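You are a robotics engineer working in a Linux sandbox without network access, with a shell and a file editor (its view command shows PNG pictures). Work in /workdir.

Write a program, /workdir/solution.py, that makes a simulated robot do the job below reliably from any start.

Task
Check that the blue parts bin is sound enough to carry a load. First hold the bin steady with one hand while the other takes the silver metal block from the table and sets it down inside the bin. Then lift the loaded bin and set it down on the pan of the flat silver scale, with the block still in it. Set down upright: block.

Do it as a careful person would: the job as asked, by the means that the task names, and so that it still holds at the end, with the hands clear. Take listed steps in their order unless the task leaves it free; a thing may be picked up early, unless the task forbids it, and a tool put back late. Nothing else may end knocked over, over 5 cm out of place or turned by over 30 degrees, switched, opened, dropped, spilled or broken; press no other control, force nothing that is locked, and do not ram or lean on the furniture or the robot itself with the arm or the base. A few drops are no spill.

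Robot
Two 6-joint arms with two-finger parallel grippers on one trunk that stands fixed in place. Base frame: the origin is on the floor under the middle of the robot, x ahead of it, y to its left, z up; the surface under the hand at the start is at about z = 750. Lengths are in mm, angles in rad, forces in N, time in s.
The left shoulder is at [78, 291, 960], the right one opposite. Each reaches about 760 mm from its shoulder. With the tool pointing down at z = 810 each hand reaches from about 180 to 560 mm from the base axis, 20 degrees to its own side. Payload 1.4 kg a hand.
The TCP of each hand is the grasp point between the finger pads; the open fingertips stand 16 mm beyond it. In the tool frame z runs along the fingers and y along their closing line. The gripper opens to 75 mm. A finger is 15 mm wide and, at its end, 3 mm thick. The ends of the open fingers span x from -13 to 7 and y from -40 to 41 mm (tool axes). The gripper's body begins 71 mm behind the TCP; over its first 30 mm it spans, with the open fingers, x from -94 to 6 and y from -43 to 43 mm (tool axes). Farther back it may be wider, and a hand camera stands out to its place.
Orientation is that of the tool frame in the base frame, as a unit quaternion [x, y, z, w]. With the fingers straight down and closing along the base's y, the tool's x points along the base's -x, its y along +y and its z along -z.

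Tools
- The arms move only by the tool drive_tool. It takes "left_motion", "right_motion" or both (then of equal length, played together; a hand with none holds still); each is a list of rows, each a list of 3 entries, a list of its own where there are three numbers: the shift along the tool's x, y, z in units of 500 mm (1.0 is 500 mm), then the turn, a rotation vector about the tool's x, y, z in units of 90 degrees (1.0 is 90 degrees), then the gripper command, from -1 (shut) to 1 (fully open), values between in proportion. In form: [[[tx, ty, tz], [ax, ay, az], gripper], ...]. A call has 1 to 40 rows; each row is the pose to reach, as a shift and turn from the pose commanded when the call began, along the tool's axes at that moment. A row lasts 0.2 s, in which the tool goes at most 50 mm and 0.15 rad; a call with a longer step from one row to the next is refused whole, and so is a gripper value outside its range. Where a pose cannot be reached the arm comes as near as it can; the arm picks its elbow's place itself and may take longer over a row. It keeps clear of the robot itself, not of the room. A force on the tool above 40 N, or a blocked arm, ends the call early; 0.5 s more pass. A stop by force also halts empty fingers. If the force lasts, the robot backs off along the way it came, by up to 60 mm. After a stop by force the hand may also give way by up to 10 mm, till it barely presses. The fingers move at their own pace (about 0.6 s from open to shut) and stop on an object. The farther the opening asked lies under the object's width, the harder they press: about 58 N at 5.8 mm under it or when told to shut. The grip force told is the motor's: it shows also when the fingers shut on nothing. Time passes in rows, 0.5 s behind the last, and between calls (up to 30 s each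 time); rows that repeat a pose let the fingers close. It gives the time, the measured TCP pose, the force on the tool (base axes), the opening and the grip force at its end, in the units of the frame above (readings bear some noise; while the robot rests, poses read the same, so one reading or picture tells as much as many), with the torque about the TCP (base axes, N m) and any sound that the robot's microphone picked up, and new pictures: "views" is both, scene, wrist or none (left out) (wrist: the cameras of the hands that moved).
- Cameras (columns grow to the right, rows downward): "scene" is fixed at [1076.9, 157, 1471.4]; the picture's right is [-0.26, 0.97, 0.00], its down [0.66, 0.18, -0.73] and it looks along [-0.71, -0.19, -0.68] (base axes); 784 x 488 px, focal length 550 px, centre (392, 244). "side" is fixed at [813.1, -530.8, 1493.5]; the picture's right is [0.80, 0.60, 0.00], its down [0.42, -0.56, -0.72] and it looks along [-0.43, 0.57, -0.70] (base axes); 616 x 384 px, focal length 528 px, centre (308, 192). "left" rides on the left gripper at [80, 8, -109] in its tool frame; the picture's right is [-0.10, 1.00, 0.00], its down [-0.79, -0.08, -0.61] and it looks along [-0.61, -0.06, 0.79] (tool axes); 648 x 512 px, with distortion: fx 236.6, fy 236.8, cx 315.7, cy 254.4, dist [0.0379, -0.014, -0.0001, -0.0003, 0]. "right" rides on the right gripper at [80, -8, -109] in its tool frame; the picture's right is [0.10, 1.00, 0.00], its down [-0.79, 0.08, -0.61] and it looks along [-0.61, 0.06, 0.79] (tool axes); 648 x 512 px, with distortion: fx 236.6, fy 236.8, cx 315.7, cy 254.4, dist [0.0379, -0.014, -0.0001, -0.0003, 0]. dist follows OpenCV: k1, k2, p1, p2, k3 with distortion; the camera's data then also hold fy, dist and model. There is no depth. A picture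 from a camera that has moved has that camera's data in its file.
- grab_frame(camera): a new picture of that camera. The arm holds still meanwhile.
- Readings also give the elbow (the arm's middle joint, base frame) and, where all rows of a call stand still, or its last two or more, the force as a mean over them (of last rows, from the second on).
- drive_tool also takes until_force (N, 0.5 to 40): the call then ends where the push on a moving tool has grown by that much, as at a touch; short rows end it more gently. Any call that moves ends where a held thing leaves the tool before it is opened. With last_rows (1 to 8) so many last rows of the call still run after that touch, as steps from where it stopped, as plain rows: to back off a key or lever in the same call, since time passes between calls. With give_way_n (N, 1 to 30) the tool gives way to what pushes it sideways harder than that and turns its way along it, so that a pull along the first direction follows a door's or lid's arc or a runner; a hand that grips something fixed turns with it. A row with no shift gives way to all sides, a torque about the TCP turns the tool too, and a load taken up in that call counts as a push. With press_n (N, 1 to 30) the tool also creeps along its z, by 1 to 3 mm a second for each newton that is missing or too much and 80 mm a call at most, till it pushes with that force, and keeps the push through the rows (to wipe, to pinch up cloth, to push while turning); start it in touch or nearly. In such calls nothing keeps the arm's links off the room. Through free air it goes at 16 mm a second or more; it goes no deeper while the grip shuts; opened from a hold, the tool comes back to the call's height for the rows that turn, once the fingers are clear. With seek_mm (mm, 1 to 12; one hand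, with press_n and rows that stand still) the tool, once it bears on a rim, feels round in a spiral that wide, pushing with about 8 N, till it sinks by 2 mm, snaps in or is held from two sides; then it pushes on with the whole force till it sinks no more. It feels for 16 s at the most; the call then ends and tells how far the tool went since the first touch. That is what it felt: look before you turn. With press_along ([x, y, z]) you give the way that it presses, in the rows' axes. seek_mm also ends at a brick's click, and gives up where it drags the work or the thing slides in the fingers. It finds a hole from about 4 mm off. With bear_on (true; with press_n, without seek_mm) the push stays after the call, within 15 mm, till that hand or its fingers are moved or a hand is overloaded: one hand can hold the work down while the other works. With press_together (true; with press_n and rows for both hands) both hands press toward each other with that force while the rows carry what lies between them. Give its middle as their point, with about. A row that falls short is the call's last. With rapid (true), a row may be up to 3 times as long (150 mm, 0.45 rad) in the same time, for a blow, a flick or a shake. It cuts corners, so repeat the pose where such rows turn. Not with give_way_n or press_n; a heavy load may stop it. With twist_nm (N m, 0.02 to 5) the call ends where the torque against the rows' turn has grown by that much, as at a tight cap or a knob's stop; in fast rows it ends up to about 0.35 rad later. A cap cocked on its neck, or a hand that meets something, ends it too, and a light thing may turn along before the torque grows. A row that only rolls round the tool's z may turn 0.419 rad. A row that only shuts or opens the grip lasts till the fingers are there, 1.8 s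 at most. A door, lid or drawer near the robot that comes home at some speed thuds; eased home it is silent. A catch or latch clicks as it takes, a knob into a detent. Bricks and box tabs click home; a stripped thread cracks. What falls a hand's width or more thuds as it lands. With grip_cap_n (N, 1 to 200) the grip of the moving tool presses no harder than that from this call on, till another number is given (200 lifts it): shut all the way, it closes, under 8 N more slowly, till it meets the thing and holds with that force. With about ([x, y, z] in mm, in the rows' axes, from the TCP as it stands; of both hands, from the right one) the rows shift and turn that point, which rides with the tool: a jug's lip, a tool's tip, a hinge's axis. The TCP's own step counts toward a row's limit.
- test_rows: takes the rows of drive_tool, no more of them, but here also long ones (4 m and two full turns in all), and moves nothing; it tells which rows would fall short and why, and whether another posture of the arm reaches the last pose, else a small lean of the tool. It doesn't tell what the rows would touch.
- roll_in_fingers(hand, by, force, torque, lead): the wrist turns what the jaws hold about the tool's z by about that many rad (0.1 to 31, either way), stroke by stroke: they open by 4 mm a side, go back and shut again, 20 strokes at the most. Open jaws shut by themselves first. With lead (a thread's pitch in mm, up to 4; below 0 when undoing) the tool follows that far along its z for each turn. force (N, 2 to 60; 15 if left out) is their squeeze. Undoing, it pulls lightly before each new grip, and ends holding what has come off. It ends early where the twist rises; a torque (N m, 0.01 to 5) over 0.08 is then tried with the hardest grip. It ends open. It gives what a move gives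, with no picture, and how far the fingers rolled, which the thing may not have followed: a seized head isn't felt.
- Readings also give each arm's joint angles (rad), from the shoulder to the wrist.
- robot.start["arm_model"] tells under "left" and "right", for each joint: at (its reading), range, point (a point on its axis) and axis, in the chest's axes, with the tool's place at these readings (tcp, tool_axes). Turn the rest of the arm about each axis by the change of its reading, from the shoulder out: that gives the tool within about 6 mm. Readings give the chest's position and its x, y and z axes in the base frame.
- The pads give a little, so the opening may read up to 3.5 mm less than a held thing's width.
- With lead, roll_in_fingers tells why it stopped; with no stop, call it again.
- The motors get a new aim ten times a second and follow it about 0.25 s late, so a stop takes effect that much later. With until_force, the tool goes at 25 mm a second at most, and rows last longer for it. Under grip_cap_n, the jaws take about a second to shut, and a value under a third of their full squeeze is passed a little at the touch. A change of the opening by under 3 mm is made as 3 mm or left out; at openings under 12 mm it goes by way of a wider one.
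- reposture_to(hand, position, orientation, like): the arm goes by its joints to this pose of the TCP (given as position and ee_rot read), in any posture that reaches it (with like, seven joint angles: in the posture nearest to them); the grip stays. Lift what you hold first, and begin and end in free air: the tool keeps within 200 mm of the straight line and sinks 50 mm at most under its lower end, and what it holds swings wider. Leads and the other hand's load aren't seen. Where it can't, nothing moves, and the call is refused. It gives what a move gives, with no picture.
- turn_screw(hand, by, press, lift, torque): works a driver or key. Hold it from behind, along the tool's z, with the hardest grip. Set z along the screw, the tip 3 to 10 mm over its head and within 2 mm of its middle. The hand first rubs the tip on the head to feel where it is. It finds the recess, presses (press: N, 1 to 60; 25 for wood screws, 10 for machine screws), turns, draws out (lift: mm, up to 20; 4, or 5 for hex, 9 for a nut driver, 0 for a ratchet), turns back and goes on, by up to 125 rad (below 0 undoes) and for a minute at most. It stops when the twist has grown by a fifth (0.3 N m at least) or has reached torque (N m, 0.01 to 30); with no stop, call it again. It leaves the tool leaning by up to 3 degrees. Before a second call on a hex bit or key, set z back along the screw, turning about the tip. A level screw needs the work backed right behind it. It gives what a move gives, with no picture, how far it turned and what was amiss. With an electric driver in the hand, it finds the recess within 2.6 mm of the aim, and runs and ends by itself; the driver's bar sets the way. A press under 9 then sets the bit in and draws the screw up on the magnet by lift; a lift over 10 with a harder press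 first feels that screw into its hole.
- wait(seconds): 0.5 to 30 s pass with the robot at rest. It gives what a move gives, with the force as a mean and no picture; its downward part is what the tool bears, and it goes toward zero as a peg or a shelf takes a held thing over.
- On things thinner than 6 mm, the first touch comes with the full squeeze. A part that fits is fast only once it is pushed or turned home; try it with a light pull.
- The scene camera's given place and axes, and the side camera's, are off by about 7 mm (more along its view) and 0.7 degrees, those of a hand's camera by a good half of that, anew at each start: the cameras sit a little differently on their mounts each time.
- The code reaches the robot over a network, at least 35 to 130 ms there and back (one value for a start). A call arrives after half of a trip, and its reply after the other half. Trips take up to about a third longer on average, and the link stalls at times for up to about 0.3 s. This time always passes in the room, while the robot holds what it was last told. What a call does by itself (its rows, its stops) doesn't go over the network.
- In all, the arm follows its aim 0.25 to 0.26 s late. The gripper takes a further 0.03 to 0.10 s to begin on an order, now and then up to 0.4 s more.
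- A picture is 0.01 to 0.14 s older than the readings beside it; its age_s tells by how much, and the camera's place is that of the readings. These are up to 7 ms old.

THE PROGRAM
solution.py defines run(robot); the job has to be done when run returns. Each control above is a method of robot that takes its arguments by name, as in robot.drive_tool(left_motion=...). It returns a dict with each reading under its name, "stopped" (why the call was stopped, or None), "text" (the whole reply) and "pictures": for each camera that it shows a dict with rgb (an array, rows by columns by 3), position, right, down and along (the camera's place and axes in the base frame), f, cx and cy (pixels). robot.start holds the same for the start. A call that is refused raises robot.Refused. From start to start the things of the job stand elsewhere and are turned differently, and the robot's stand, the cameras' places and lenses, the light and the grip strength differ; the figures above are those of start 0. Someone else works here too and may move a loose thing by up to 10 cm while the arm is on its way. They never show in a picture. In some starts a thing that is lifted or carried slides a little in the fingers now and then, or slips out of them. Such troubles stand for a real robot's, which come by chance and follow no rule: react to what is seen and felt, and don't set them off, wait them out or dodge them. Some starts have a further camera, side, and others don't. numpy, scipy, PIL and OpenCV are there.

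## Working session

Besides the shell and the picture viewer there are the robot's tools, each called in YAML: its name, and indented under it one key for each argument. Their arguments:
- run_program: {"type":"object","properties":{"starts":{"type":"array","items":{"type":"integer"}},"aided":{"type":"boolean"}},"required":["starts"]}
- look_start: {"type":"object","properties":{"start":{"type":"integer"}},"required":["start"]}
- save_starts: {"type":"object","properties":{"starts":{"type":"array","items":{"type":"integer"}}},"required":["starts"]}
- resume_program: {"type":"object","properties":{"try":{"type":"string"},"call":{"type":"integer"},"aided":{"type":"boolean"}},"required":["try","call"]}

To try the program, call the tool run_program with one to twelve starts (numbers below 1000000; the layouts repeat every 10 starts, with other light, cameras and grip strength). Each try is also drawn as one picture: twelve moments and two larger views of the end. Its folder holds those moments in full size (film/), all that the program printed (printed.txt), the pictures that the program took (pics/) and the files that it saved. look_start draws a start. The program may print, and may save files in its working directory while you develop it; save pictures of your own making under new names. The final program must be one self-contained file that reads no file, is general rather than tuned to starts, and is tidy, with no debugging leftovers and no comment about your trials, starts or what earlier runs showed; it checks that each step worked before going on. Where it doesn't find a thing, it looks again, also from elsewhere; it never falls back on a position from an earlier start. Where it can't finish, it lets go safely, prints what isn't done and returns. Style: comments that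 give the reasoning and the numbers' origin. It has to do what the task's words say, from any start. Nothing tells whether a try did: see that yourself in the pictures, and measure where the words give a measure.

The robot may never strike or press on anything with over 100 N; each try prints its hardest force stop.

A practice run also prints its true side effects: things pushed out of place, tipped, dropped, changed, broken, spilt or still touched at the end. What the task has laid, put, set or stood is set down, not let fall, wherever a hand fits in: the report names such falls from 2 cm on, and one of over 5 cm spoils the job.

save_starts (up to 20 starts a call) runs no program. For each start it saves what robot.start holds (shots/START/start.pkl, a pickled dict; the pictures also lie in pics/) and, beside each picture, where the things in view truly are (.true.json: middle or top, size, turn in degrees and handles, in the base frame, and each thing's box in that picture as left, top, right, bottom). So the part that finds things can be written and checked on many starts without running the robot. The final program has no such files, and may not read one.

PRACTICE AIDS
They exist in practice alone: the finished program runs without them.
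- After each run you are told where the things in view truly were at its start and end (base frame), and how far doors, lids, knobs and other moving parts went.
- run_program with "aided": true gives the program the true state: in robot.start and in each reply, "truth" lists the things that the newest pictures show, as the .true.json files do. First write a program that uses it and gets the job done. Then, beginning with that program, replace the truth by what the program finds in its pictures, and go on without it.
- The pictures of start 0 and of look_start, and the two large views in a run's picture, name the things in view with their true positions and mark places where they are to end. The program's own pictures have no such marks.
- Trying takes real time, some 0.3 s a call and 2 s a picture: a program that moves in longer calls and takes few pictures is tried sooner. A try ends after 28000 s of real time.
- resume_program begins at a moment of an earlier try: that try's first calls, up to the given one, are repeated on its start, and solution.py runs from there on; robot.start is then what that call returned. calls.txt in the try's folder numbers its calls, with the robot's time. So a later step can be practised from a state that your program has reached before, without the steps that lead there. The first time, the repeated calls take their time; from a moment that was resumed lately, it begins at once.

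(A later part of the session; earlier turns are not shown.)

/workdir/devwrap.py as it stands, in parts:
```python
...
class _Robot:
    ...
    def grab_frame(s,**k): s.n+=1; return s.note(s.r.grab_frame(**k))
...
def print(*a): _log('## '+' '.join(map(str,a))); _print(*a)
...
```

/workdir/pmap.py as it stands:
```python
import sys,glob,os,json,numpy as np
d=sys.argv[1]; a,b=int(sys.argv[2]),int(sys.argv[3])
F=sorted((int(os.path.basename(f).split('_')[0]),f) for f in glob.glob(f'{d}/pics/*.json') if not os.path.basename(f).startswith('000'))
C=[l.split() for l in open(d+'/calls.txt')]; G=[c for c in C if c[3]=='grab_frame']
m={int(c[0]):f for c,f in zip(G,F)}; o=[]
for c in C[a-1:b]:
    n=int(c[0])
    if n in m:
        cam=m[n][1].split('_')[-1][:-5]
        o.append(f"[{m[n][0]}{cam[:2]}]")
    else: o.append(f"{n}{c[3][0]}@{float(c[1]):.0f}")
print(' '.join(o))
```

View /workdir/v/film.png

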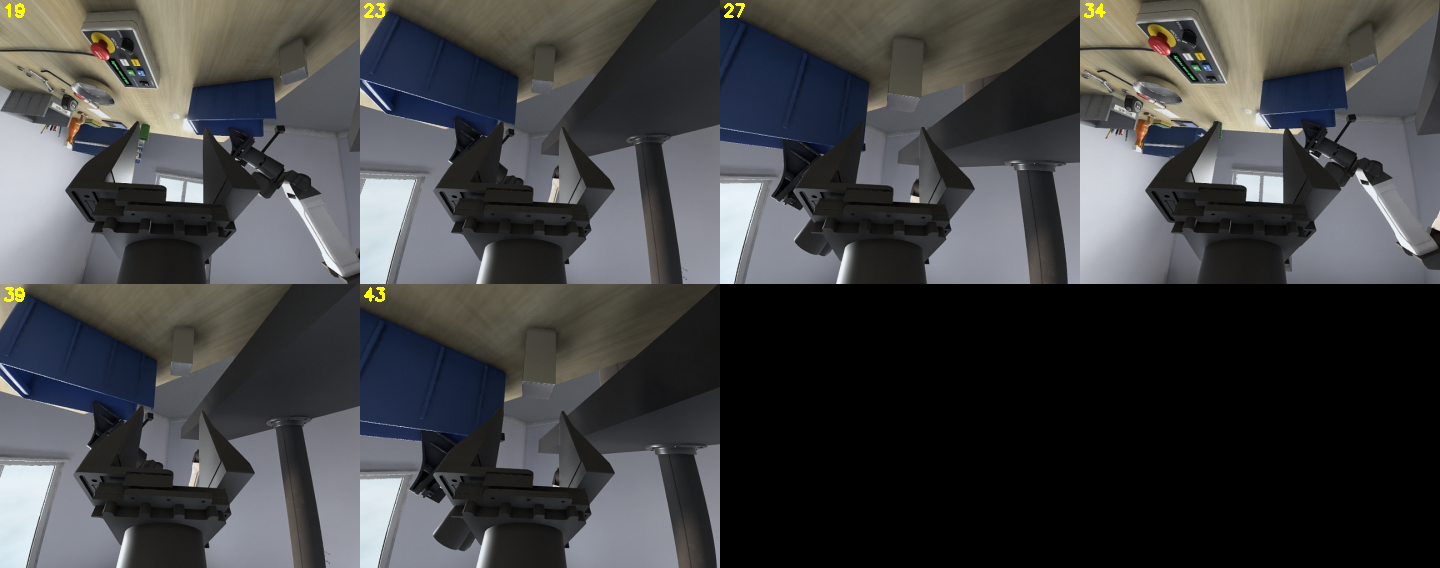

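run_program:
  starts: [120,121,122,123,124,125,126,127,128,129]

```text
start 120: the program ran to its end; ended at 105 s after 103 calls; force stops 0; side effects: none; picture: runs/029_start120/film.png
truly, at the start (base frame, mm): blue parts bin middle [491.0, -40.0, 812.0], turned -103.0 degrees; short test block middle [273.0, -114.0, 787.0], turned 56.0 degrees; cover bin top [491.0, -40.0, 754.0], turned -103.0 degrees; parts scale pan top [677.0, 143.0, 768.0], turned -135.0 degrees; usb stick middle [316.0, -340.0, 754.0], turned -65.0 degrees; speed dial middle [488.0, -350.0, 804.0], turned to 70.0 degrees (shut 0.0, open 70.0); probe button middle [517.0, -319.0, 798.0], slid to -0.0 (shut 0.0, open 3.0); down button middle [538.0, -293.0, 798.0], slid to -0.0 (shut 0.0, open 3.0); parts scale tare button middle [565.0, 178.0, 769.0], slid to -0.0 (shut 0.0, open 2.0); power switch middle [573.0, -264.0, 798.0], turned to 20.0 degrees (shut 0.0, open 20.0); cycle button middle [539.0, -337.0, 798.0], slid to -0.0 (shut 0.0, open 3.0); up button middle [560.0, -311.0, 798.0], slid to -0.0 (shut 0.0, open 3.0); jog box middle [558.0, -330.0, 773.0], turned -129.0 degrees; emergency stop middle [534.0, -387.0, 815.0], slid to 0.0 (shut 0.0, open 7.0); parts scale middle [665.0, 156.0, 759.0], turned -135.0 degrees
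truly, at the end (base frame, mm): blue parts bin middle [682.0, 136.0, 830.0], turned -46.0 degrees; short test block middle [711.0, 171.0, 809.0], turned 119.0 degrees; usb stick middle [316.0, -340.0, 754.0], turned -65.0 degrees; speed dial middle [488.0, -350.0, 804.0], turned to 70.0 degrees (shut 0.0, open 70.0); probe button middle [517.0, -319.0, 798.0], slid to -0.0 (shut 0.0, open 3.0); emergency stop middle [534.0, -387.0, 815.0], slid to 0.0 (shut 0.0, open 7.0); down button middle [538.0, -293.0, 798.0], slid to -0.0 (shut 0.0, open 3.0); cycle button middle [539.0, -337.0, 798.0], slid to -0.0 (shut 0.0, open 3.0); up button middle [560.0, -311.0, 798.0], slid to -0.0 (shut 0.0, open 3.0); jog box middle [558.0, -330.0, 773.0], turned -129.0 degrees; power switch middle [573.0, -264.0, 798.0], turned to 20.0 degrees (shut 0.0, open 20.0); parts scale tare button middle [565.0, 178.0, 769.0], slid to -0.0 (shut 0.0, open 2.0); parts scale middle [665.0, 156.0, 759.0], turned -135.0 degrees
truly, parts that move: speed dial turns from 0 (shut) to 70 (open) degrees: 70 at the start, 70 to 70 on the way, 70 at the end; probe button slides from 0 (shut) to 3 (open) mm: -0 at the start, -0 to -0 on the way, -0 at the end; down button slides from 0 (shut) to 3 (open) mm: -0 at the start, -0 to -0 on the way, -0 at the end; parts scale tare button slides from 0 (shut) to 2 (open) mm: -0 at the start, -0 to -0 on the way, -0 at the end; power switch turns from 0 (shut) to 20 (open) degrees: 20 at the start, 20 to 20 on the way, 20 at the end; cycle button slides from 0 (shut) to 3 (open) mm: -0 at the start, -0 to -0 on the way, -0 at the end; up button slides from 0 (shut) to 3 (open) mm: -0 at the start, -0 to -0 on the way, -0 at the end; emergency stop slides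 from 0 (shut) to 7 (open) mm: 0 at the start, 0 to 0 on the way, 0 at the end
Done: the bin stands on the scale's pan with the block upright in it.

start 121: the program ran to its end; ended at 253 s after 202 calls; force stops 0; side effects: none; picture: runs/029_start121/film.png
truly, at the start (base frame, mm): blue parts bin middle [523.0, 33.0, 812.0], turned 21.0 degrees; short test block middle [269.0, -54.0, 787.0], turned -87.0 degrees; cover bin top [523.0, 33.0, 754.0], turned 21.0 degrees; parts scale pan top [677.0, 214.0, 768.0], turned -135.0 degrees; usb stick middle [316.0, -269.0, 754.0], turned -65.0 degrees; speed dial middle [488.0, -279.0, 804.0], turned to 70.0 degrees (shut 0.0, open 70.0); probe button middle [517.0, -248.0, 798.0], slid to -0.0 (shut 0.0, open 3.0); parts scale tare button middle [565.0, 248.0, 769.0], slid to -0.0 (shut 0.0, open 2.0); down button middle [538.0, -223.0, 798.0], slid to -0.0 (shut 0.0, open 3.0); cycle button middle [539.0, -267.0, 798.0], slid to -0.0 (shut 0.0, open 3.0); power switch middle [573.0, -194.0, 798.0], turned to 20.0 degrees (shut 0.0, open 20.0); up button middle [560.0, -241.0, 798.0], slid to -0.0 (shut 0.0, open 3.0); emergency stop middle [534.0, -317.0, 815.0], slid to 0.0 (shut 0.0, open 7.0); jog box middle [558.0, -260.0, 773.0], turned -129.0 degrees; parts scale middle [665.0, 226.0, 759.0], turned -135.0 degrees
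truly, at the end (base frame, mm): blue parts bin middle [693.0, 224.0, 830.0], turned 23.0 degrees; short test block middle [722.0, 168.0, 809.0], turned -157.0 degrees; cover bin top [693.0, 224.0, 772.0], turned 23.0 degrees; parts scale pan top [677.0, 214.0, 768.0], turned -135.0 degrees; speed dial middle [488.0, -279.0, 804.0], turned to 70.0 degrees (shut 0.0, open 70.0); usb stick middle [316.0, -269.0, 754.0], turned -65.0 degrees; emergency stop middle [534.0, -317.0, 815.0], slid to 0.0 (shut 0.0, open 7.0); probe button middle [517.0, -248.0, 798.0], slid to -0.0 (shut 0.0, open 3.0); cycle button middle [539.0, -267.0, 798.0], slid to -0.0 (shut 0.0, open 3.0); down button middle [538.0, -223.0, 798.0], slid to -0.0 (shut 0.0, open 3.0); up button middle [560.0, -241.0, 798.0], slid to -0.0 (shut 0.0, open 3.0); jog box middle [558.0, -260.0, 773.0], turned -129.0 degrees; power switch middle [573.0, -194.0, 798.0], turned to 20.0 degrees (shut 0.0, open 20.0); parts scale tare button middle [565.0, 248.0, 769.0], slid to -0.0 (shut 0.0, open 2.0); parts scale middle [665.0, 226.0, 759.0], turned -135.0 degrees
truly, parts that move: speed dial turns from 0 (shut) to 70 (open) degrees: 70 at the start, 70 to 70 on the way, 70 at the end; probe button slides from 0 (shut) to 3 (open) mm: -0 at the start, -0 to -0 on the way, -0 at the end; parts scale tare button slides from 0 (shut) to 2 (open) mm: -0 at the start, -0 to -0 on the way, -0 at the end; down button slides from 0 (shut) to 3 (open) mm: -0 at the start, -0 to -0 on the way, -0 at the end; cycle button slides from 0 (shut) to 3 (open) mm: -0 at the start, -0 to -0 on the way, -0 at the end; power switch turns from 0 (shut) to 20 (open) degrees: 20 at the start, 20 to 20 on the way, 20 at the end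; up button slides from 0 (shut) to 3 (open) mm: -0 at the start, -0 to -0 on the way, -0 at the end; emergency stop slides from 0 (shut) to 7 (open) mm: 0 at the start, 0 to 0 on the way, 0 at the end
Trouble: it slipped out of the right hand.
Trouble: it slipped out of the right hand.
Done: the bin stands on the scale's pan with the block upright in it.

start 122: the program ran to its end; ended at 165 s after 149 calls; force stops 0; side effects: none; picture: runs/029_start122/film.png
truly, at the start (base frame, mm): blue parts bin middle [557.0, -27.0, 812.0], turned 28.0 degrees; short test block middle [474.0, -175.0, 787.0], turned -11.0 degrees; parts scale pan top [713.0, 108.0, 768.0], turned -135.0 degrees; usb stick middle [352.0, -375.0, 754.0], turned -65.0 degrees; down button middle [573.0, -329.0, 798.0], slid to -0.0 (shut 0.0, open 3.0); speed dial middle [523.0, -385.0, 804.0], turned to 70.0 degrees (shut 0.0, open 70.0); probe button middle [552.0, -354.0, 798.0], slid to -0.0 (shut 0.0, open 3.0); power switch middle [609.0, -299.0, 798.0], turned to 20.0 degrees (shut 0.0, open 20.0); up button middle [595.0, -347.0, 798.0], slid to -0.0 (shut 0.0, open 3.0); cycle button middle [575.0, -372.0, 798.0], slid to -0.0 (shut 0.0, open 3.0); parts scale tare button middle [600.0, 142.0, 769.0], slid to -0.0 (shut 0.0, open 2.0); jog box middle [593.0, -366.0, 773.0], turned -129.0 degrees; emergency stop middle [569.0, -423.0, 815.0], slid to 0.0 (shut 0.0, open 7.0)
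truly, at the end (base frame, mm): blue parts bin middle [724.0, 131.0, 830.0], turned 27.0 degrees; short test block middle [792.0, 107.0, 809.0], turned 31.0 degrees; cover bin top [724.0, 131.0, 772.0], turned 27.0 degrees; parts scale pan top [713.0, 108.0, 768.0], turned -135.0 degrees; usb stick middle [352.0, -375.0, 754.0], turned -65.0 degrees; speed dial middle [523.0, -385.0, 804.0], turned to 70.0 degrees (shut 0.0, open 70.0); probe button middle [552.0, -354.0, 798.0], slid to -0.0 (shut 0.0, open 3.0); down button middle [573.0, -329.0, 798.0], slid to -0.0 (shut 0.0, open 3.0); cycle button middle [575.0, -372.0, 798.0], slid to -0.0 (shut 0.0, open 3.0); emergency stop middle [569.0, -423.0, 815.0], slid to 0.0 (shut 0.0, open 7.0); up button middle [595.0, -347.0, 798.0], slid to -0.0 (shut 0.0, open 3.0); power switch middle [609.0, -299.0, 798.0], turned to 20.0 degrees (shut 0.0, open 20.0); jog box middle [593.0, -366.0, 773.0], turned -129.0 degrees; parts scale tare button middle [600.0, 142.0, 769.0], slid to -0.0 (shut 0.0, open 2.0)
truly, parts that move: down button slides from 0 (shut) to 3 (open) mm: -0 at the start, -0 to -0 on the way, -0 at the end; speed dial turns from 0 (shut) to 70 (open) degrees: 70 at the start, 70 to 70 on the way, 70 at the end; probe button slides from 0 (shut) to 3 (open) mm: -0 at the start, -0 to -0 on the way, -0 at the end; power switch turns from 0 (shut) to 20 (open) degrees: 20 at the start, 20 to 20 on the way, 20 at the end; up button slides from 0 (shut) to 3 (open) mm: -0 at the start, -0 to -0 on the way, -0 at the end; cycle button slides from 0 (shut) to 3 (open) mm: -0 at the start, -0 to -0 on the way, -0 at the end; parts scale tare button slides from 0 (shut) to 2 (open) mm: -0 at the start,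 -0 to -0 on the way, -0 at the end; emergency stop slides from 0 (shut) to 7 (open) mm: 0 at the start, 0 to 0 on the way, 0 at the end
Trouble: it slipped out of the left hand.
Done: the bin stands on the scale's pan with the block upright in it.

start 123: the program ran to its end; ended at 128 s after 120 calls; force stops 0; side effects: none; picture: runs/029_start123/film.png
truly, at the start (base frame, mm): blue parts bin middle [413.0, -61.0, 812.0], turned -160.0 degrees; short test block middle [228.0, -272.0, 787.0], turned 118.0 degrees; cover bin top [413.0, -61.0, 754.0], turned -160.0 degrees; parts scale pan top [677.0, 72.0, 768.0], turned -135.0 degrees; usb stick middle [316.0, -410.0, 754.0], turned -65.0 degrees; speed dial middle [488.0, -421.0, 804.0], turned to 70.0 degrees (shut 0.0, open 70.0); probe button middle [517.0, -390.0, 798.0], slid to -0.0 (shut 0.0, open 3.0); down button middle [538.0, -364.0, 798.0], slid to -0.0 (shut 0.0, open 3.0); power switch middle [573.0, -335.0, 798.0], turned to 20.0 degrees (shut 0.0, open 20.0); cycle button middle [539.0, -408.0, 798.0], slid to -0.0 (shut 0.0, open 3.0); up button middle [560.0, -382.0, 798.0], slid to -0.0 (shut 0.0, open 3.0); emergency stop middle [534.0, -458.0, 815.0], slid to 0.0 (shut 0.0, open 7.0); jog box middle [558.0, -401.0, 773.0], turned -129.0 degrees; parts scale tare button middle [565.0, 107.0, 769.0], slid to -0.0 (shut 0.0, open 2.0)
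truly, at the end (base frame, mm): blue parts bin middle [685.0, 71.0, 830.0], turned -168.0 degrees; short test block middle [677.0, 20.0, 809.0], turned -126.0 degrees; cover bin top [685.0, 71.0, 772.0], turned -168.0 degrees; parts scale pan top [677.0, 72.0, 768.0], turned -135.0 degrees; usb stick middle [316.0, -410.0, 754.0], turned -65.0 degrees; speed dial middle [488.0, -421.0, 804.0], turned to 70.0 degrees (shut 0.0, open 70.0); probe button middle [517.0, -390.0, 798.0], slid to -0.0 (shut 0.0, open 3.0); down button middle [538.0, -364.0, 798.0], slid to -0.0 (shut 0.0, open 3.0); cycle button middle [539.0, -408.0, 798.0], slid to -0.0 (shut 0.0, open 3.0); up button middle [560.0, -382.0, 798.0], slid to -0.0 (shut 0.0, open 3.0); emergency stop middle [534.0, -458.0, 815.0], slid to 0.0 (shut 0.0, open 7.0); power switch middle [573.0, -335.0, 798.0], turned to 20.0 degrees (shut 0.0, open 20.0); jog box middle [558.0, -401.0, 773.0], turned -129.0 degrees; parts scale tare button middle [565.0, 107.0, 769.0], slid to -0.0 (shut 0.0, open 2.0)
truly, parts that move: speed dial turns from 0 (shut) to 70 (open) degrees: 70 at the start, 70 to 70 on the way, 70 at the end; probe button slides from 0 (shut) to 3 (open) mm: -0 at the start, -0 to -0 on the way, -0 at the end; down button slides from 0 (shut) to 3 (open) mm: -0 at the start, -0 to -0 on the way, -0 at the end; power switch turns from 0 (shut) to 20 (open) degrees: 20 at the start, 20 to 20 on the way, 20 at the end; cycle button slides from 0 (shut) to 3 (open) mm: -0 at the start, -0 to -0 on the way, -0 at the end; up button slides from 0 (shut) to 3 (open) mm: -0 at the start, -0 to -0 on the way, -0 at the end; emergency stop slides from 0 (shut) to 7 (open) mm: 0 at the start, 0 to 0 on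 the way, 0 at the end; parts scale tare button slides from 0 (shut) to 2 (open) mm: -0 at the start, -0 to -0 on the way, -0 at the end
Done: the bin stands on the scale's pan with the block upright in it.

start 124: the program ran to its end; ended at 117 s after 117 calls; force stops 0; side effects: none; picture: runs/029_start124/film.png
truly, at the start (base frame, mm): blue parts bin middle [491.0, -56.0, 812.0], turned 77.0 degrees; short test block middle [359.0, -187.0, 787.0], turned -56.0 degrees; cover bin top [491.0, -56.0, 754.0], turned 77.0 degrees; parts scale pan top [677.0, 143.0, 768.0], turned -135.0 degrees; usb stick middle [316.0, -340.0, 754.0], turned -65.0 degrees; speed dial middle [488.0, -350.0, 804.0], turned to 70.0 degrees (shut 0.0, open 70.0); down button middle [538.0, -293.0, 798.0], slid to -0.0 (shut 0.0, open 3.0); probe button middle [517.0, -319.0, 798.0], slid to -0.0 (shut 0.0, open 3.0); power switch middle [573.0, -264.0, 798.0], turned to 20.0 degrees (shut 0.0, open 20.0); up button middle [560.0, -311.0, 798.0], slid to -0.0 (shut 0.0, open 3.0); cycle button middle [539.0, -337.0, 798.0], slid to -0.0 (shut 0.0, open 3.0); jog box middle [558.0, -330.0, 773.0], turned -129.0 degrees; emergency stop middle [534.0, -387.0, 815.0], slid to 0.0 (shut 0.0, open 7.0); parts scale tare button middle [565.0, 178.0, 769.0], slid to -0.0 (shut 0.0, open 2.0)
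truly, at the end (base frame, mm): blue parts bin middle [679.0, 135.0, 830.0], turned 138.0 degrees; short test block middle [702.0, 172.0, 809.0], turned 33.0 degrees; cover bin top [679.0, 135.0, 772.0], turned 138.0 degrees; parts scale pan top [677.0, 143.0, 768.0], turned -135.0 degrees; usb stick middle [316.0, -340.0, 754.0], turned -65.0 degrees; speed dial middle [488.0, -350.0, 804.0], turned to 70.0 degrees (shut 0.0, open 70.0); probe button middle [517.0, -319.0, 798.0], slid to -0.0 (shut 0.0, open 3.0); emergency stop middle [534.0, -387.0, 815.0], slid to 0.0 (shut 0.0, open 7.0); down button middle [538.0, -293.0, 798.0], slid to -0.0 (shut 0.0, open 3.0); cycle button middle [539.0, -337.0, 798.0], slid to -0.0 (shut 0.0, open 3.0); up button middle [560.0, -311.0, 798.0], slid to -0.0 (shut 0.0, open 3.0); jog box middle [558.0, -330.0, 773.0], turned -129.0 degrees; power switch middle [573.0, -264.0, 798.0], turned to 20.0 degrees (shut 0.0, open 20.0); parts scale tare button middle [565.0, 178.0, 769.0], slid to -0.0 (shut 0.0, open 2.0); parts scale middle [665.0, 156.0, 759.0], turned -135.0 degrees
truly, parts that move: speed dial turns from 0 (shut) to 70 (open) degrees: 70 at the start, 70 to 70 on the way, 70 at the end; down button slides from 0 (shut) to 3 (open) mm: -0 at the start, -0 to -0 on the way, -0 at the end; probe button slides from 0 (shut) to 3 (open) mm: -0 at the start, -0 to -0 on the way, -0 at the end; power switch turns from 0 (shut) to 20 (open) degrees: 20 at the start, 20 to 20 on the way, 20 at the end; up button slides from 0 (shut) to 3 (open) mm: -0 at the start, -0 to -0 on the way, -0 at the end; cycle button slides from 0 (shut) to 3 (open) mm: -0 at the start, -0 to -0 on the way, -0 at the end; emergency stop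 slides from 0 (shut) to 7 (open) mm: 0 at the start, 0 to 0 on the way, 0 at the end; parts scale tare button slides from 0 (shut) to 2 (open) mm: -0 at the start, -0 to -0 on the way, -0 at the end
Done: the bin stands on the scale's pan with the block upright in it.

start 125: the program ran to its end; ended at 227 s after 192 calls; force stops 0; side effects: none; picture: runs/029_start125/film.png
truly, at the start (base frame, mm): blue parts bin middle [438.0, -13.0, 812.0], turned -115.0 degrees; short test block middle [259.0, -96.0, 787.0], turned -86.0 degrees; cover bin top [438.0, -13.0, 754.0], turned -115.0 degrees; parts scale pan top [677.0, 143.0, 768.0], turned -135.0 degrees; parts scale tare button middle [565.0, 178.0, 769.0], slid to -0.0 (shut 0.0, open 2.0); usb stick middle [316.0, -340.0, 754.0], turned -65.0 degrees; speed dial middle [488.0, -350.0, 804.0], turned to 70.0 degrees (shut 0.0, open 70.0); probe button middle [517.0, -319.0, 798.0], slid to -0.0 (shut 0.0, open 3.0); down button middle [538.0, -293.0, 798.0], slid to -0.0 (shut 0.0, open 3.0); parts scale middle [665.0, 156.0, 759.0], turned -135.0 degrees; power switch middle [573.0, -264.0, 798.0], turned to 20.0 degrees (shut 0.0, open 20.0); cycle button middle [539.0, -337.0, 798.0], slid to -0.0 (shut 0.0, open 3.0); up button middle [560.0, -311.0, 798.0], slid to -0.0 (shut 0.0, open 3.0)
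truly, at the end (base frame, mm): blue parts bin middle [686.0, 130.0, 830.0], turned -47.0 degrees; short test block middle [714.0, 159.0, 809.0], turned 133.0 degrees; cover bin top [686.0, 130.0, 772.0], turned -47.0 degrees; usb stick middle [316.0, -340.0, 754.0], turned -65.0 degrees; speed dial middle [488.0, -350.0, 804.0], turned to 70.0 degrees (shut 0.0, open 70.0); probe button middle [517.0, -319.0, 798.0], slid to -0.0 (shut 0.0, open 3.0); emergency stop middle [534.0, -387.0, 815.0], slid to 0.0 (shut 0.0, open 7.0); down button middle [538.0, -293.0, 798.0], slid to -0.0 (shut 0.0, open 3.0); cycle button middle [539.0, -337.0, 798.0], slid to -0.0 (shut 0.0, open 3.0); up button middle [560.0, -311.0, 798.0], slid to -0.0 (shut 0.0, open 3.0); jog box middle [558.0, -330.0, 773.0], turned -129.0 degrees; power switch middle [573.0, -264.0, 798.0], turned to 20.0 degrees (shut 0.0, open 20.0); parts scale tare button middle [565.0, 178.0, 769.0], slid to -0.0 (shut 0.0, open 2.0); parts scale middle [665.0, 156.0, 759.0], turned -135.0 degrees
truly, parts that move: parts scale tare button slides from 0 (shut) to 2 (open) mm: -0 at the start, -0 to -0 on the way, -0 at the end; speed dial turns from 0 (shut) to 70 (open) degrees: 70 at the start, 70 to 70 on the way, 70 at the end; probe button slides from 0 (shut) to 3 (open) mm: -0 at the start, -0 to -0 on the way, -0 at the end; down button slides from 0 (shut) to 3 (open) mm: -0 at the start, -0 to -0 on the way, -0 at the end; power switch turns from 0 (shut) to 20 (open) degrees: 20 at the start, 20 to 20 on the way, 20 at the end; cycle button slides from 0 (shut) to 3 (open) mm: -0 at the start, -0 to -0 on the way, -0 at the end; up button slides from 0 (shut) to 3 (open) mm: -0 at the start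, -0 to -0 on the way, -0 at the end; emergency stop slides from 0 (shut) to 7 (open) mm: 0 at the start, 0 to 0 on the way, 0 at the end
Trouble: it slipped out of the right hand.
Trouble: it slipped out of the right hand.
Done: the bin stands on the scale's pan with the block upright in it.

start 126: the program ran to its end; ended at 185 s after 156 calls; force stops 0; side effects: none; picture: runs/029_start126/film.png
truly, at the start (base frame, mm): blue parts bin middle [467.0, 5.0, 812.0], turned 36.0 degrees; short test block middle [269.0, -102.0, 787.0], turned -166.0 degrees; cover bin top [467.0, 5.0, 754.0], turned 36.0 degrees; parts scale pan top [677.0, 143.0, 768.0], turned -135.0 degrees; usb stick middle [316.0, -340.0, 754.0], turned -65.0 degrees; speed dial middle [488.0, -350.0, 804.0], turned to 70.0 degrees (shut 0.0, open 70.0); probe button middle [517.0, -319.0, 798.0], slid to -0.0 (shut 0.0, open 3.0); down button middle [538.0, -293.0, 798.0], slid to -0.0 (shut 0.0, open 3.0); power switch middle [573.0, -264.0, 798.0], turned to 20.0 degrees (shut 0.0, open 20.0); cycle button middle [539.0, -337.0, 798.0], slid to -0.0 (shut 0.0, open 3.0); up button middle [560.0, -311.0, 798.0], slid to -0.0 (shut 0.0, open 3.0); jog box middle [558.0, -330.0, 773.0], turned -129.0 degrees; emergency stop middle [534.0, -387.0, 815.0], slid to 0.0 (shut 0.0, open 7.0); parts scale tare button middle [565.0, 178.0, 769.0], slid to -0.0 (shut 0.0, open 2.0)
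truly, at the end (base frame, mm): blue parts bin middle [685.0, 140.0, 830.0], turned 12.0 degrees; short test block middle [668.0, 79.0, 809.0], turned 103.0 degrees; usb stick middle [316.0, -340.0, 754.0], turned -65.0 degrees; speed dial middle [488.0, -350.0, 804.0], turned to 70.0 degrees (shut 0.0, open 70.0); probe button middle [517.0, -319.0, 798.0], slid to -0.0 (shut 0.0, open 3.0); emergency stop middle [534.0, -387.0, 815.0], slid to 0.0 (shut 0.0, open 7.0); down button middle [538.0, -293.0, 798.0], slid to -0.0 (shut 0.0, open 3.0); cycle button middle [539.0, -337.0, 798.0], slid to -0.0 (shut 0.0, open 3.0); up button middle [560.0, -311.0, 798.0], slid to -0.0 (shut 0.0, open 3.0); jog box middle [558.0, -330.0, 773.0], turned -129.0 degrees; power switch middle [573.0, -264.0, 798.0], turned to 20.0 degrees (shut 0.0, open 20.0); parts scale tare button middle [565.0, 178.0, 769.0], slid to -0.0 (shut 0.0, open 2.0); parts scale middle [665.0, 156.0, 759.0], turned -135.0 degrees
truly, parts that move: speed dial turns from 0 (shut) to 70 (open) degrees: 70 at the start, 70 to 70 on the way, 70 at the end; probe button slides from 0 (shut) to 3 (open) mm: -0 at the start, -0 to -0 on the way, -0 at the end; down button slides from 0 (shut) to 3 (open) mm: -0 at the start, -0 to -0 on the way, -0 at the end; power switch turns from 0 (shut) to 20 (open) degrees: 20 at the start, 20 to 20 on the way, 20 at the end; cycle button slides from 0 (shut) to 3 (open) mm: -0 at the start, -0 to -0 on the way, -0 at the end; up button slides from 0 (shut) to 3 (open) mm: -0 at the start, -0 to -0 on the way, -0 at the end; emergency stop slides from 0 (shut) to 7 (open) mm: 0 at the start, 0 to 0 on the way, 0 at the end; parts scale tare button slides from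 0 (shut) to 2 (open) mm: -0 at the start, -0 to -0 on the way, -0 at the end
Trouble: it slipped out of the left hand.
Done: the bin stands on the scale's pan with the block upright in it.

start 127: the program ran to its end; ended at 196 s after 172 calls; force stops 0; side effects: none; picture: runs/029_start127/film.png
truly, at the start (base frame, mm): blue parts bin middle [440.0, -71.0, 812.0], turned -97.0 degrees; short test block middle [486.0, -202.0, 787.0], turned 49.0 degrees; cover bin top [440.0, -71.0, 754.0], turned -97.0 degrees; parts scale pan top [578.0, 180.0, 768.0], turned -90.0 degrees; parts scale tare button middle [474.0, 125.0, 769.0], slid to -0.0 (shut 0.0, open 2.0); parts scale middle [560.0, 180.0, 759.0], turned -90.0 degrees; usb stick middle [664.0, -417.0, 754.0], turned -20.0 degrees
truly, at the end (base frame, mm): blue parts bin middle [574.0, 179.0, 830.0], turned -146.0 degrees; short test block middle [574.0, 156.0, 809.0], turned 80.0 degrees; cover bin top [574.0, 179.0, 772.0], turned -146.0 degrees; parts scale pan top [578.0, 180.0, 768.0], turned -90.0 degrees; parts scale tare button middle [474.0, 125.0, 769.0], slid to -0.0 (shut 0.0, open 2.0); parts scale middle [560.0, 180.0, 759.0], turned -90.0 degrees; usb stick middle [664.0, -417.0, 754.0], turned -20.0 degrees
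truly, parts that move: parts scale tare button slides from 0 (shut) to 2 (open) mm: -0 at the start, -0 to -0 on the way, -0 at the end; power switch turns from 0 (shut) to 20 (open) degrees: 20 at the start, 20 to 20 on the way, 20 at the end; down button slides from 0 (shut) to 3 (open) mm: -0 at the start, -0 to -0 on the way, -0 at the end; probe button slides from 0 (shut) to 3 (open) mm: -0 at the start, -0 to -0 on the way, -0 at the end; up button slides from 0 (shut) to 3 (open) mm: -0 at the start, -0 to -0 on the way, -0 at the end; speed dial turns from 0 (shut) to 70 (open) degrees: 70 at the start, 70 to 70 on the way, 70 at the end; cycle button slides from 0 (shut) to 3 (open) mm: -0 at the start, -0 to -0 on the way, -0 at the end; emergency stop slides from 0 (shut) to 7 (open) mm: 0 at the start, 0 to 0 on the way, 0 at the end
Done: the bin stands on the scale's pan with the block upright in it.

start 128: the program ran to its end; ended at 113 s after 113 calls; force stops 0; side effects: none; picture: runs/029_start128/film.png
truly, at the start (base frame, mm): blue parts bin middle [445.0, -28.0, 812.0], turned -158.0 degrees; short test block middle [316.0, -151.0, 787.0], turned -83.0 degrees; cover bin top [445.0, -28.0, 754.0], turned -158.0 degrees; parts scale pan top [713.0, 108.0, 768.0], turned -135.0 degrees; usb stick middle [352.0, -375.0, 754.0], turned -65.0 degrees; speed dial middle [523.0, -385.0, 804.0], turned to 70.0 degrees (shut 0.0, open 70.0); probe button middle [552.0, -354.0, 798.0], slid to -0.0 (shut 0.0, open 3.0); down button middle [573.0, -329.0, 798.0], slid to -0.0 (shut 0.0, open 3.0); power switch middle [609.0, -299.0, 798.0], turned to 20.0 degrees (shut 0.0, open 20.0); cycle button middle [575.0,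 -372.0, 798.0], slid to -0.0 (shut 0.0, open 3.0); up button middle [595.0, -347.0, 798.0], slid to -0.0 (shut 0.0, open 3.0); parts scale tare button middle [600.0, 142.0, 769.0], slid to -0.0 (shut 0.0, open 2.0); jog box middle [593.0, -366.0, 773.0], turned -129.0 degrees; emergency stop middle [569.0, -423.0, 815.0], slid to 0.0 (shut 0.0, open 7.0)
truly, at the end (base frame, mm): blue parts bin middle [728.0, 111.0, 830.0], turned -160.0 degrees; short test block middle [750.0, 94.0, 809.0], turned -161.0 degrees; usb stick middle [352.0, -375.0, 754.0], turned -65.0 degrees; speed dial middle [523.0, -385.0, 804.0], turned to 70.0 degrees (shut 0.0, open 70.0); probe button middle [552.0, -354.0, 798.0], slid to -0.0 (shut 0.0, open 3.0); down button middle [573.0, -329.0, 798.0], slid to -0.0 (shut 0.0, open 3.0); cycle button middle [575.0, -372.0, 798.0], slid to -0.0 (shut 0.0, open 3.0); emergency stop middle [569.0, -423.0, 815.0], slid to 0.0 (shut 0.0, open 7.0); up button middle [595.0, -347.0, 798.0], slid to -0.0 (shut 0.0, open 3.0); power switch middle [609.0, -299.0, 798.0], turned to 20.0 degrees (shut 0.0, open 20.0); jog box middle [593.0, -366.0, 773.0], turned -129.0 degrees; parts scale tare button middle [600.0, 142.0, 769.0], slid to -0.0 (shut 0.0, open 2.0)
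truly, parts that move: speed dial turns from 0 (shut) to 70 (open) degrees: 70 at the start, 70 to 70 on the way, 70 at the end; probe button slides from 0 (shut) to 3 (open) mm: -0 at the start, -0 to -0 on the way, -0 at the end; down button slides from 0 (shut) to 3 (open) mm: -0 at the start, -0 to -0 on the way, -0 at the end; power switch turns from 0 (shut) to 20 (open) degrees: 20 at the start, 20 to 20 on the way, 20 at the end; cycle button slides from 0 (shut) to 3 (open) mm: -0 at the start, -0 to -0 on the way, -0 at the end; up button slides from 0 (shut) to 3 (open) mm: -0 at the start, -0 to -0 on the way, -0 at the end; parts scale tare button slides from 0 (shut) to 2 (open) mm: -0 at the start, -0 to -0 on the way, -0 at the end; emergency stop slides from 0 (shut) to 7 (open) mm: 0 at the start, 0 to 0 on the way, 0 at the end
Done: the bin stands on the scale's pan with the block upright in it.

start 129: the program ran to its end; ended at 232 s after 209 calls; force stops 0; side effects: none; picture: runs/029_start129/film.png
truly, at the start (base frame, mm): blue parts bin middle [474.0, 4.0, 812.0], turned -132.0 degrees; short test block middle [313.0, -159.0, 787.0], turned -174.0 degrees; cover bin top [474.0, 4.0, 754.0], turned -132.0 degrees; parts scale pan top [677.0, 143.0, 768.0], turned -135.0 degrees; usb stick middle [316.0, -340.0, 754.0], turned -65.0 degrees; speed dial middle [488.0, -350.0, 804.0], turned to 70.0 degrees (shut 0.0, open 70.0); probe button middle [517.0, -319.0, 798.0], slid to -0.0 (shut 0.0, open 3.0); down button middle [538.0, -293.0, 798.0], slid to -0.0 (shut 0.0, open 3.0); power switch middle [573.0, -264.0, 798.0], turned to 20.0 degrees (shut 0.0, open 20.0); cycle button middle [539.0, -337.0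, 798.0], slid to -0.0 (shut 0.0, open 3.0); up button middle [560.0, -312.0, 798.0], slid to -0.0 (shut 0.0, open 3.0); jog box middle [558.0, -330.0, 773.0], turned -129.0 degrees; emergency stop middle [534.0, -387.0, 815.0], slid to 0.0 (shut 0.0, open 7.0); parts scale tare button middle [565.0, 177.0, 769.0], slid to -0.0 (shut 0.0, open 2.0)
truly, at the end (base frame, mm): blue parts bin middle [680.0, 141.0, 830.0], turned -47.0 degrees; short test block middle [709.0, 173.0, 809.0], turned -136.0 degrees; cover bin top [680.0, 141.0, 772.0], turned -47.0 degrees; parts scale pan top [677.0, 143.0, 768.0], turned -135.0 degrees; usb stick middle [316.0, -340.0, 754.0], turned -65.0 degrees; speed dial middle [488.0, -350.0, 804.0], turned to 70.0 degrees (shut 0.0, open 70.0); probe button middle [517.0, -319.0, 798.0], slid to -0.0 (shut 0.0, open 3.0); emergency stop middle [534.0, -387.0, 815.0], slid to 0.0 (shut 0.0, open 7.0); down button middle [538.0, -293.0, 798.0], slid to -0.0 (shut 0.0, open 3.0); cycle button middle [539.0, -337.0, 798.0], slid to -0.0 (shut 0.0, open 3.0); up button middle [560.0, -312.0, 798.0], slid to -0.0 (shut 0.0, open 3.0); power switch middle [573.0, -264.0, 798.0], turned to 20.0 degrees (shut 0.0, open 20.0); jog box middle [558.0, -330.0, 773.0], turned -129.0 degrees; parts scale tare button middle [565.0, 177.0, 769.0], slid to -0.0 (shut 0.0, open 2.0)
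truly, parts that move: speed dial turns from 0 (shut) to 70 (open) degrees: 70 at the start, 70 to 70 on the way, 70 at the end; probe button slides from 0 (shut) to 3 (open) mm: -0 at the start, -0 to -0 on the way, -0 at the end; down button slides from 0 (shut) to 3 (open) mm: -0 at the start, -0 to -0 on the way, -0 at the end; power switch turns from 0 (shut) to 20 (open) degrees: 20 at the start, 20 to 20 on the way, 20 at the end; cycle button slides from 0 (shut) to 3 (open) mm: -0 at the start, -0 to -0 on the way, -0 at the end; up button slides from 0 (shut) to 3 (open) mm: -0 at the start, -0 to -0 on the way, -0 at the end; emergency stop slides from 0 (shut) to 7 (open) mm: 0 at the start, 0 to 0 on the way, 0 at the end; parts scale tare button slides from 0 (shut) to 2 (open) mm: -0 at the start, -0 to -0 on the way, -0 at the end
Trouble: it slipped out of the right hand.
Trouble: it slipped out of the left hand.
Done: the bin stands on the scale's pan with the block upright in it.
```

```bash
cd /workdir && python3 - <<'EOF'
import cv2,numpy as np
for name,S in (('a',(121,125)),('b',(129,122,126))):
    ims=[]
    for s in S:
        im=cv2.imread(f'runs/029_start{s}/film.png')[:600].copy(); cv2.putText(im,str(s),(5,190),0,0.8,(0,0,255),2); ims.append(im)
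    cv2.imwrite(f'v/{name}.png',np.vstack(ims))
EOF
cat runs/029_start121/calls.txt | head -5; python3 pmap.py runs/029_start121 1 210
```

```text
1 8.2 s drive_tool
2 9.0 s reposture_to
3 13.5 s drive_tool
4 13.6 s grab_frame
5 13.8 s grab_frame
1d@8 2r@9 3d@14 [6sc] [7si] [8le] 7d@17 [10sc] [11si] [12le] 11d@21 12d@23 [16sc] [17si] [18ri] 16d@28 [20sc] [21si] [22ri] 20d@31 [24sc] [25si] [26ri] 24d@34 25d@36 26d@39 27r@40 28d@41 29d@45 30r@46 [36sc] [37si] [38ri] 34d@55 [41sc] [42si] [43ri] 38d@58 [45sc] [46si] [47ri] 42d@61 43d@63 44d@64 45d@66 [53ri] 47d@70 48d@71 [57ri] 50d@73 51d@75 52d@76 53d@78 54d@81 55d@86 56r@87 [67sc] [68si] [69ri] 60d@96 [72sc] [73si] [74ri] 64d@99 [76sc] [77si] [78ri] 68d@102 69d@104 70d@106 71d@107 [84ri] 73d@116 74d@117 [88ri] 76d@119 77d@120 78d@122 79d@124 80d@126 81d@131 82r@132 [98sc] [99si] [100ri] 86d@136 [102sc] [103si] [104ri] 90d@138 [106sc] [107si] [108ri] 94d@142 95d@144 96d@146 97r@147 98d@149 99d@151 100r@152 [117sc] [118si] [119ri] 104d@158 [121sc] [122si] [123ri] 108d@162 109r@163 110d@166 [127sc] [128si] [129ri] 114d@168 [131sc] [132si] [133ri] 118d@172 119d@174 120d@177 121d@178 [139ri] 123d@183 [141ri] 125d@186 126d@189 127d@190 128d@192 129d@194 130d@198 131r@199 [151sc] [152si] [153ri] 135d@202 136d@204 137d@206 138r@206 139r@207 [159sc] [160si] [161ri] 143r@209 144r@210 145r@211 146r@212 147r@212 148r@213 149r@214 [169sc] [170si] [171ri] 153r@216 154r@217 155r@218 156r@219 [176sc] [177si] [178ri] 160r@220 161r@221 162r@222 163r@223 [183sc] [184si] [185ri] 167r@225 168r@226 169r@227 [189sc] [190si] [191ri] 173r@228 174r@229 175r@230 176r@231 177r@232 [197sc] [198si] [199ri] 181r@234 182r@234 183r@235 184r@236 [204sc] [205si] [206ri] 188r@238 189r@238 [209sc] [210si] [211ri] 193d@241 194d@244 195d@246 196d@248 197d@251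 198r@252 [219sc] [220si] [221le] [222ri]
```

View /workdir/v/a.png

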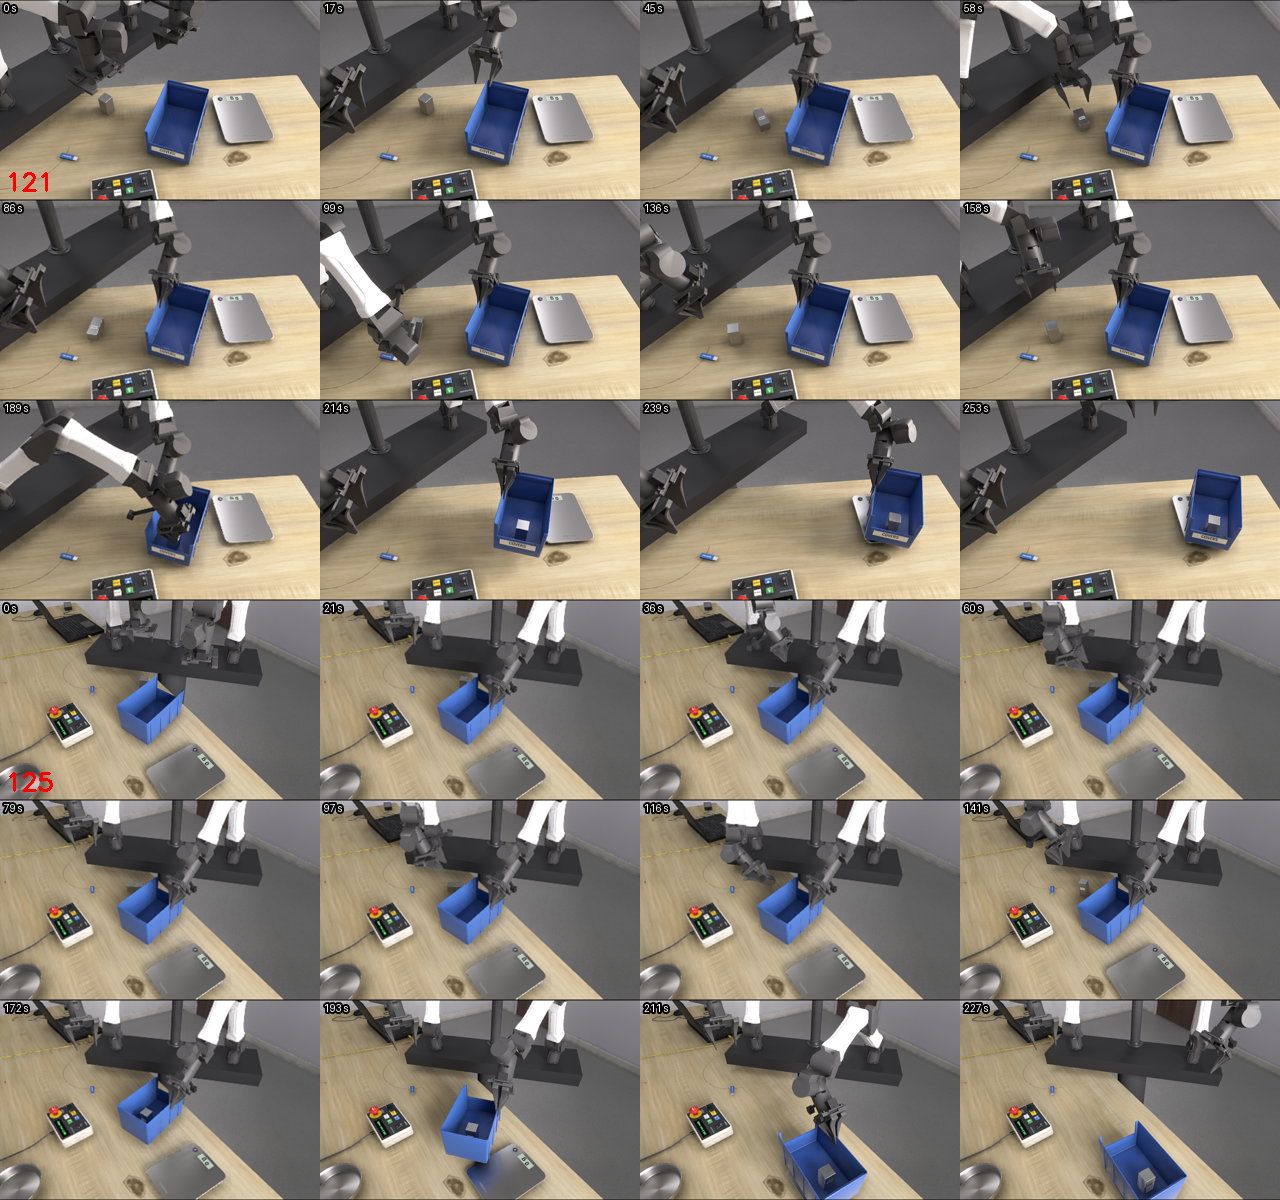

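View /workdir/v/b.png

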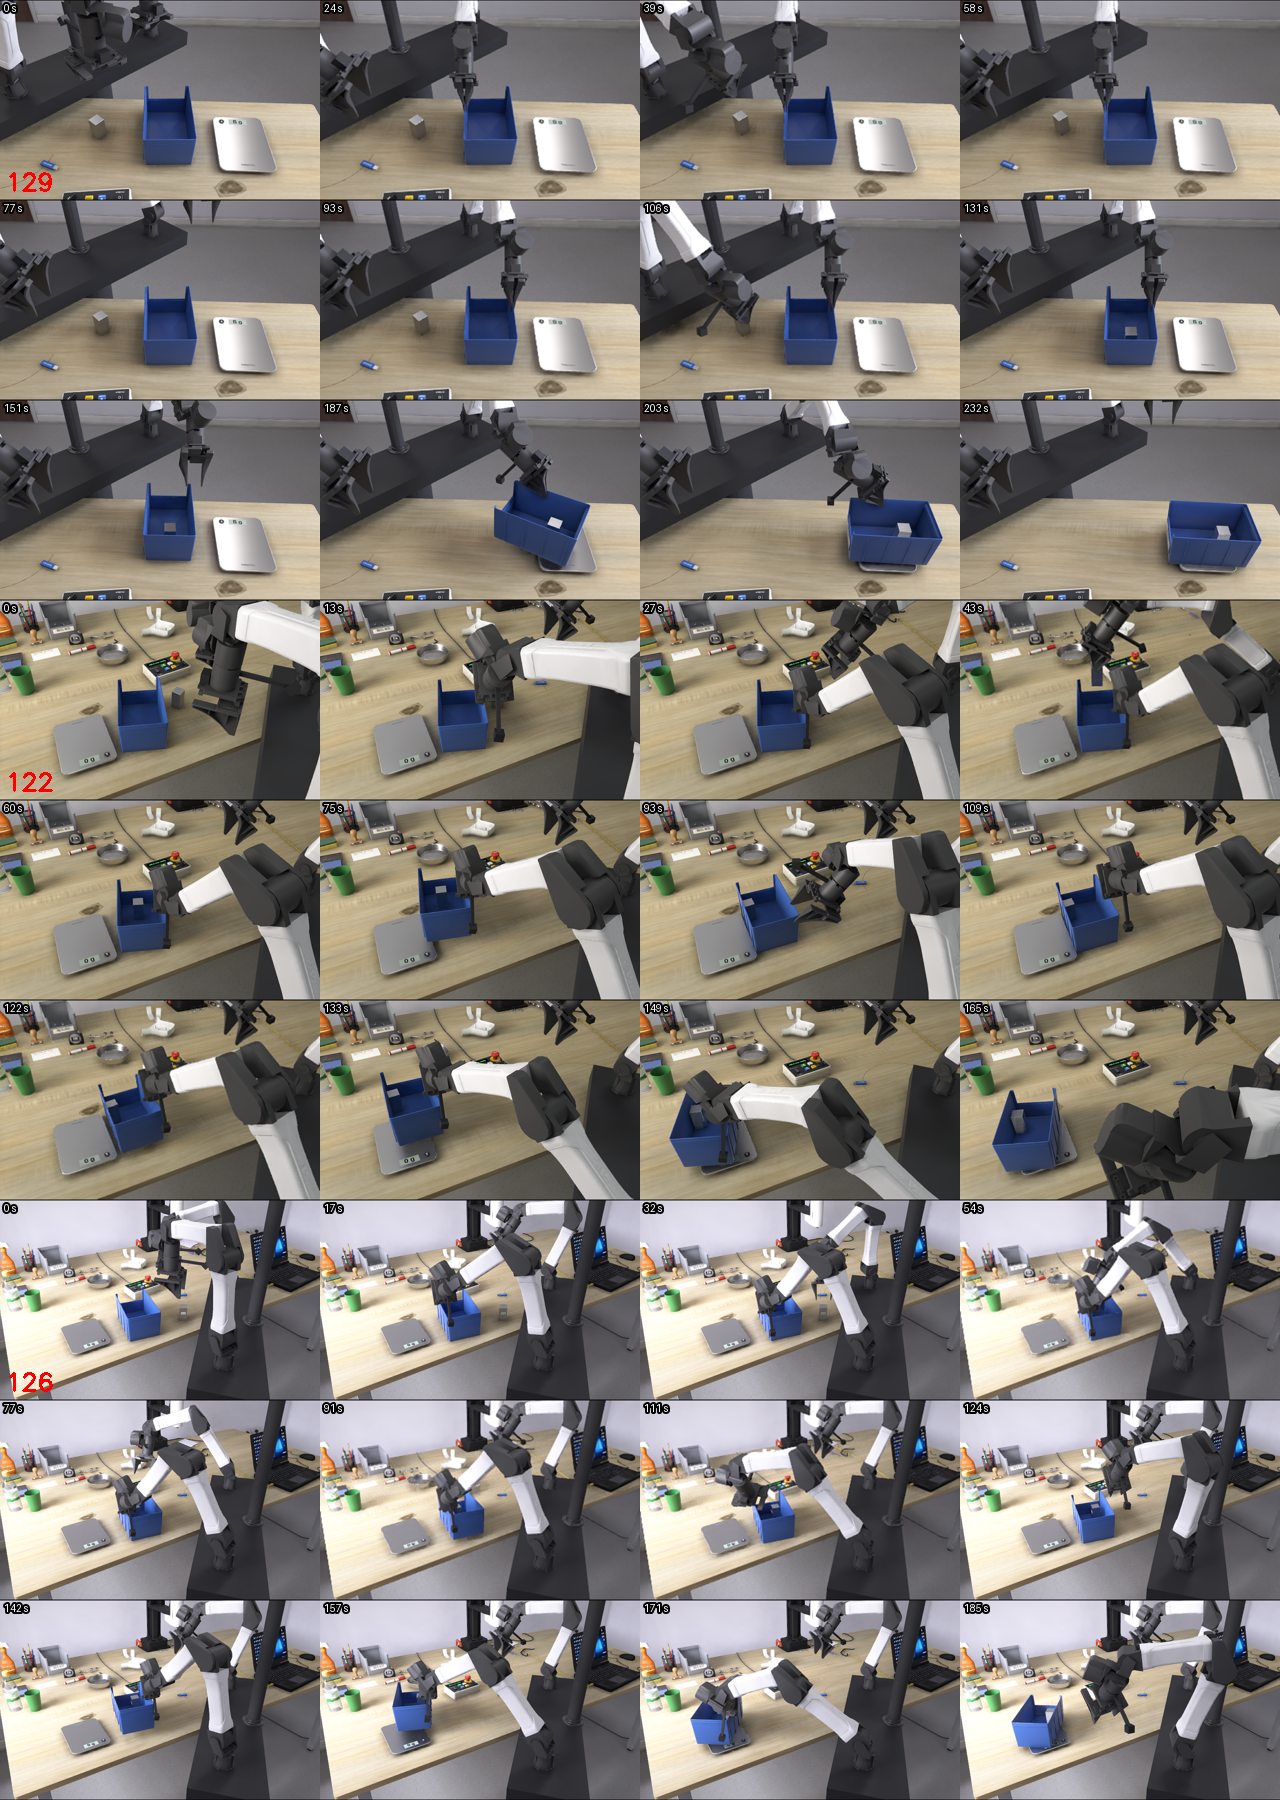

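```bash
cd /workdir && cmp solution.py final_b.py && cat > solution.py <<'EOF'
def run(robot):
    for cam in ("scene", "side"):
        for t in robot.grab_frame(camera=cam).get("truth", []):
            if t["name"] in ("short test block", "blue parts bin"):
                print(cam, {k: v for k, v in t.items() if k in ("name", "centre", "tilt", "yaw")})
EOF
tail -1 runs/029_start121/calls.txt; tail -1 runs/029_start125/calls.txt; tail -1 runs/029_start129/calls.txt
```

```text
202 252.5 s grab_frame
192 227.3 s grab_frame
209 231.9 s reposture_to
```

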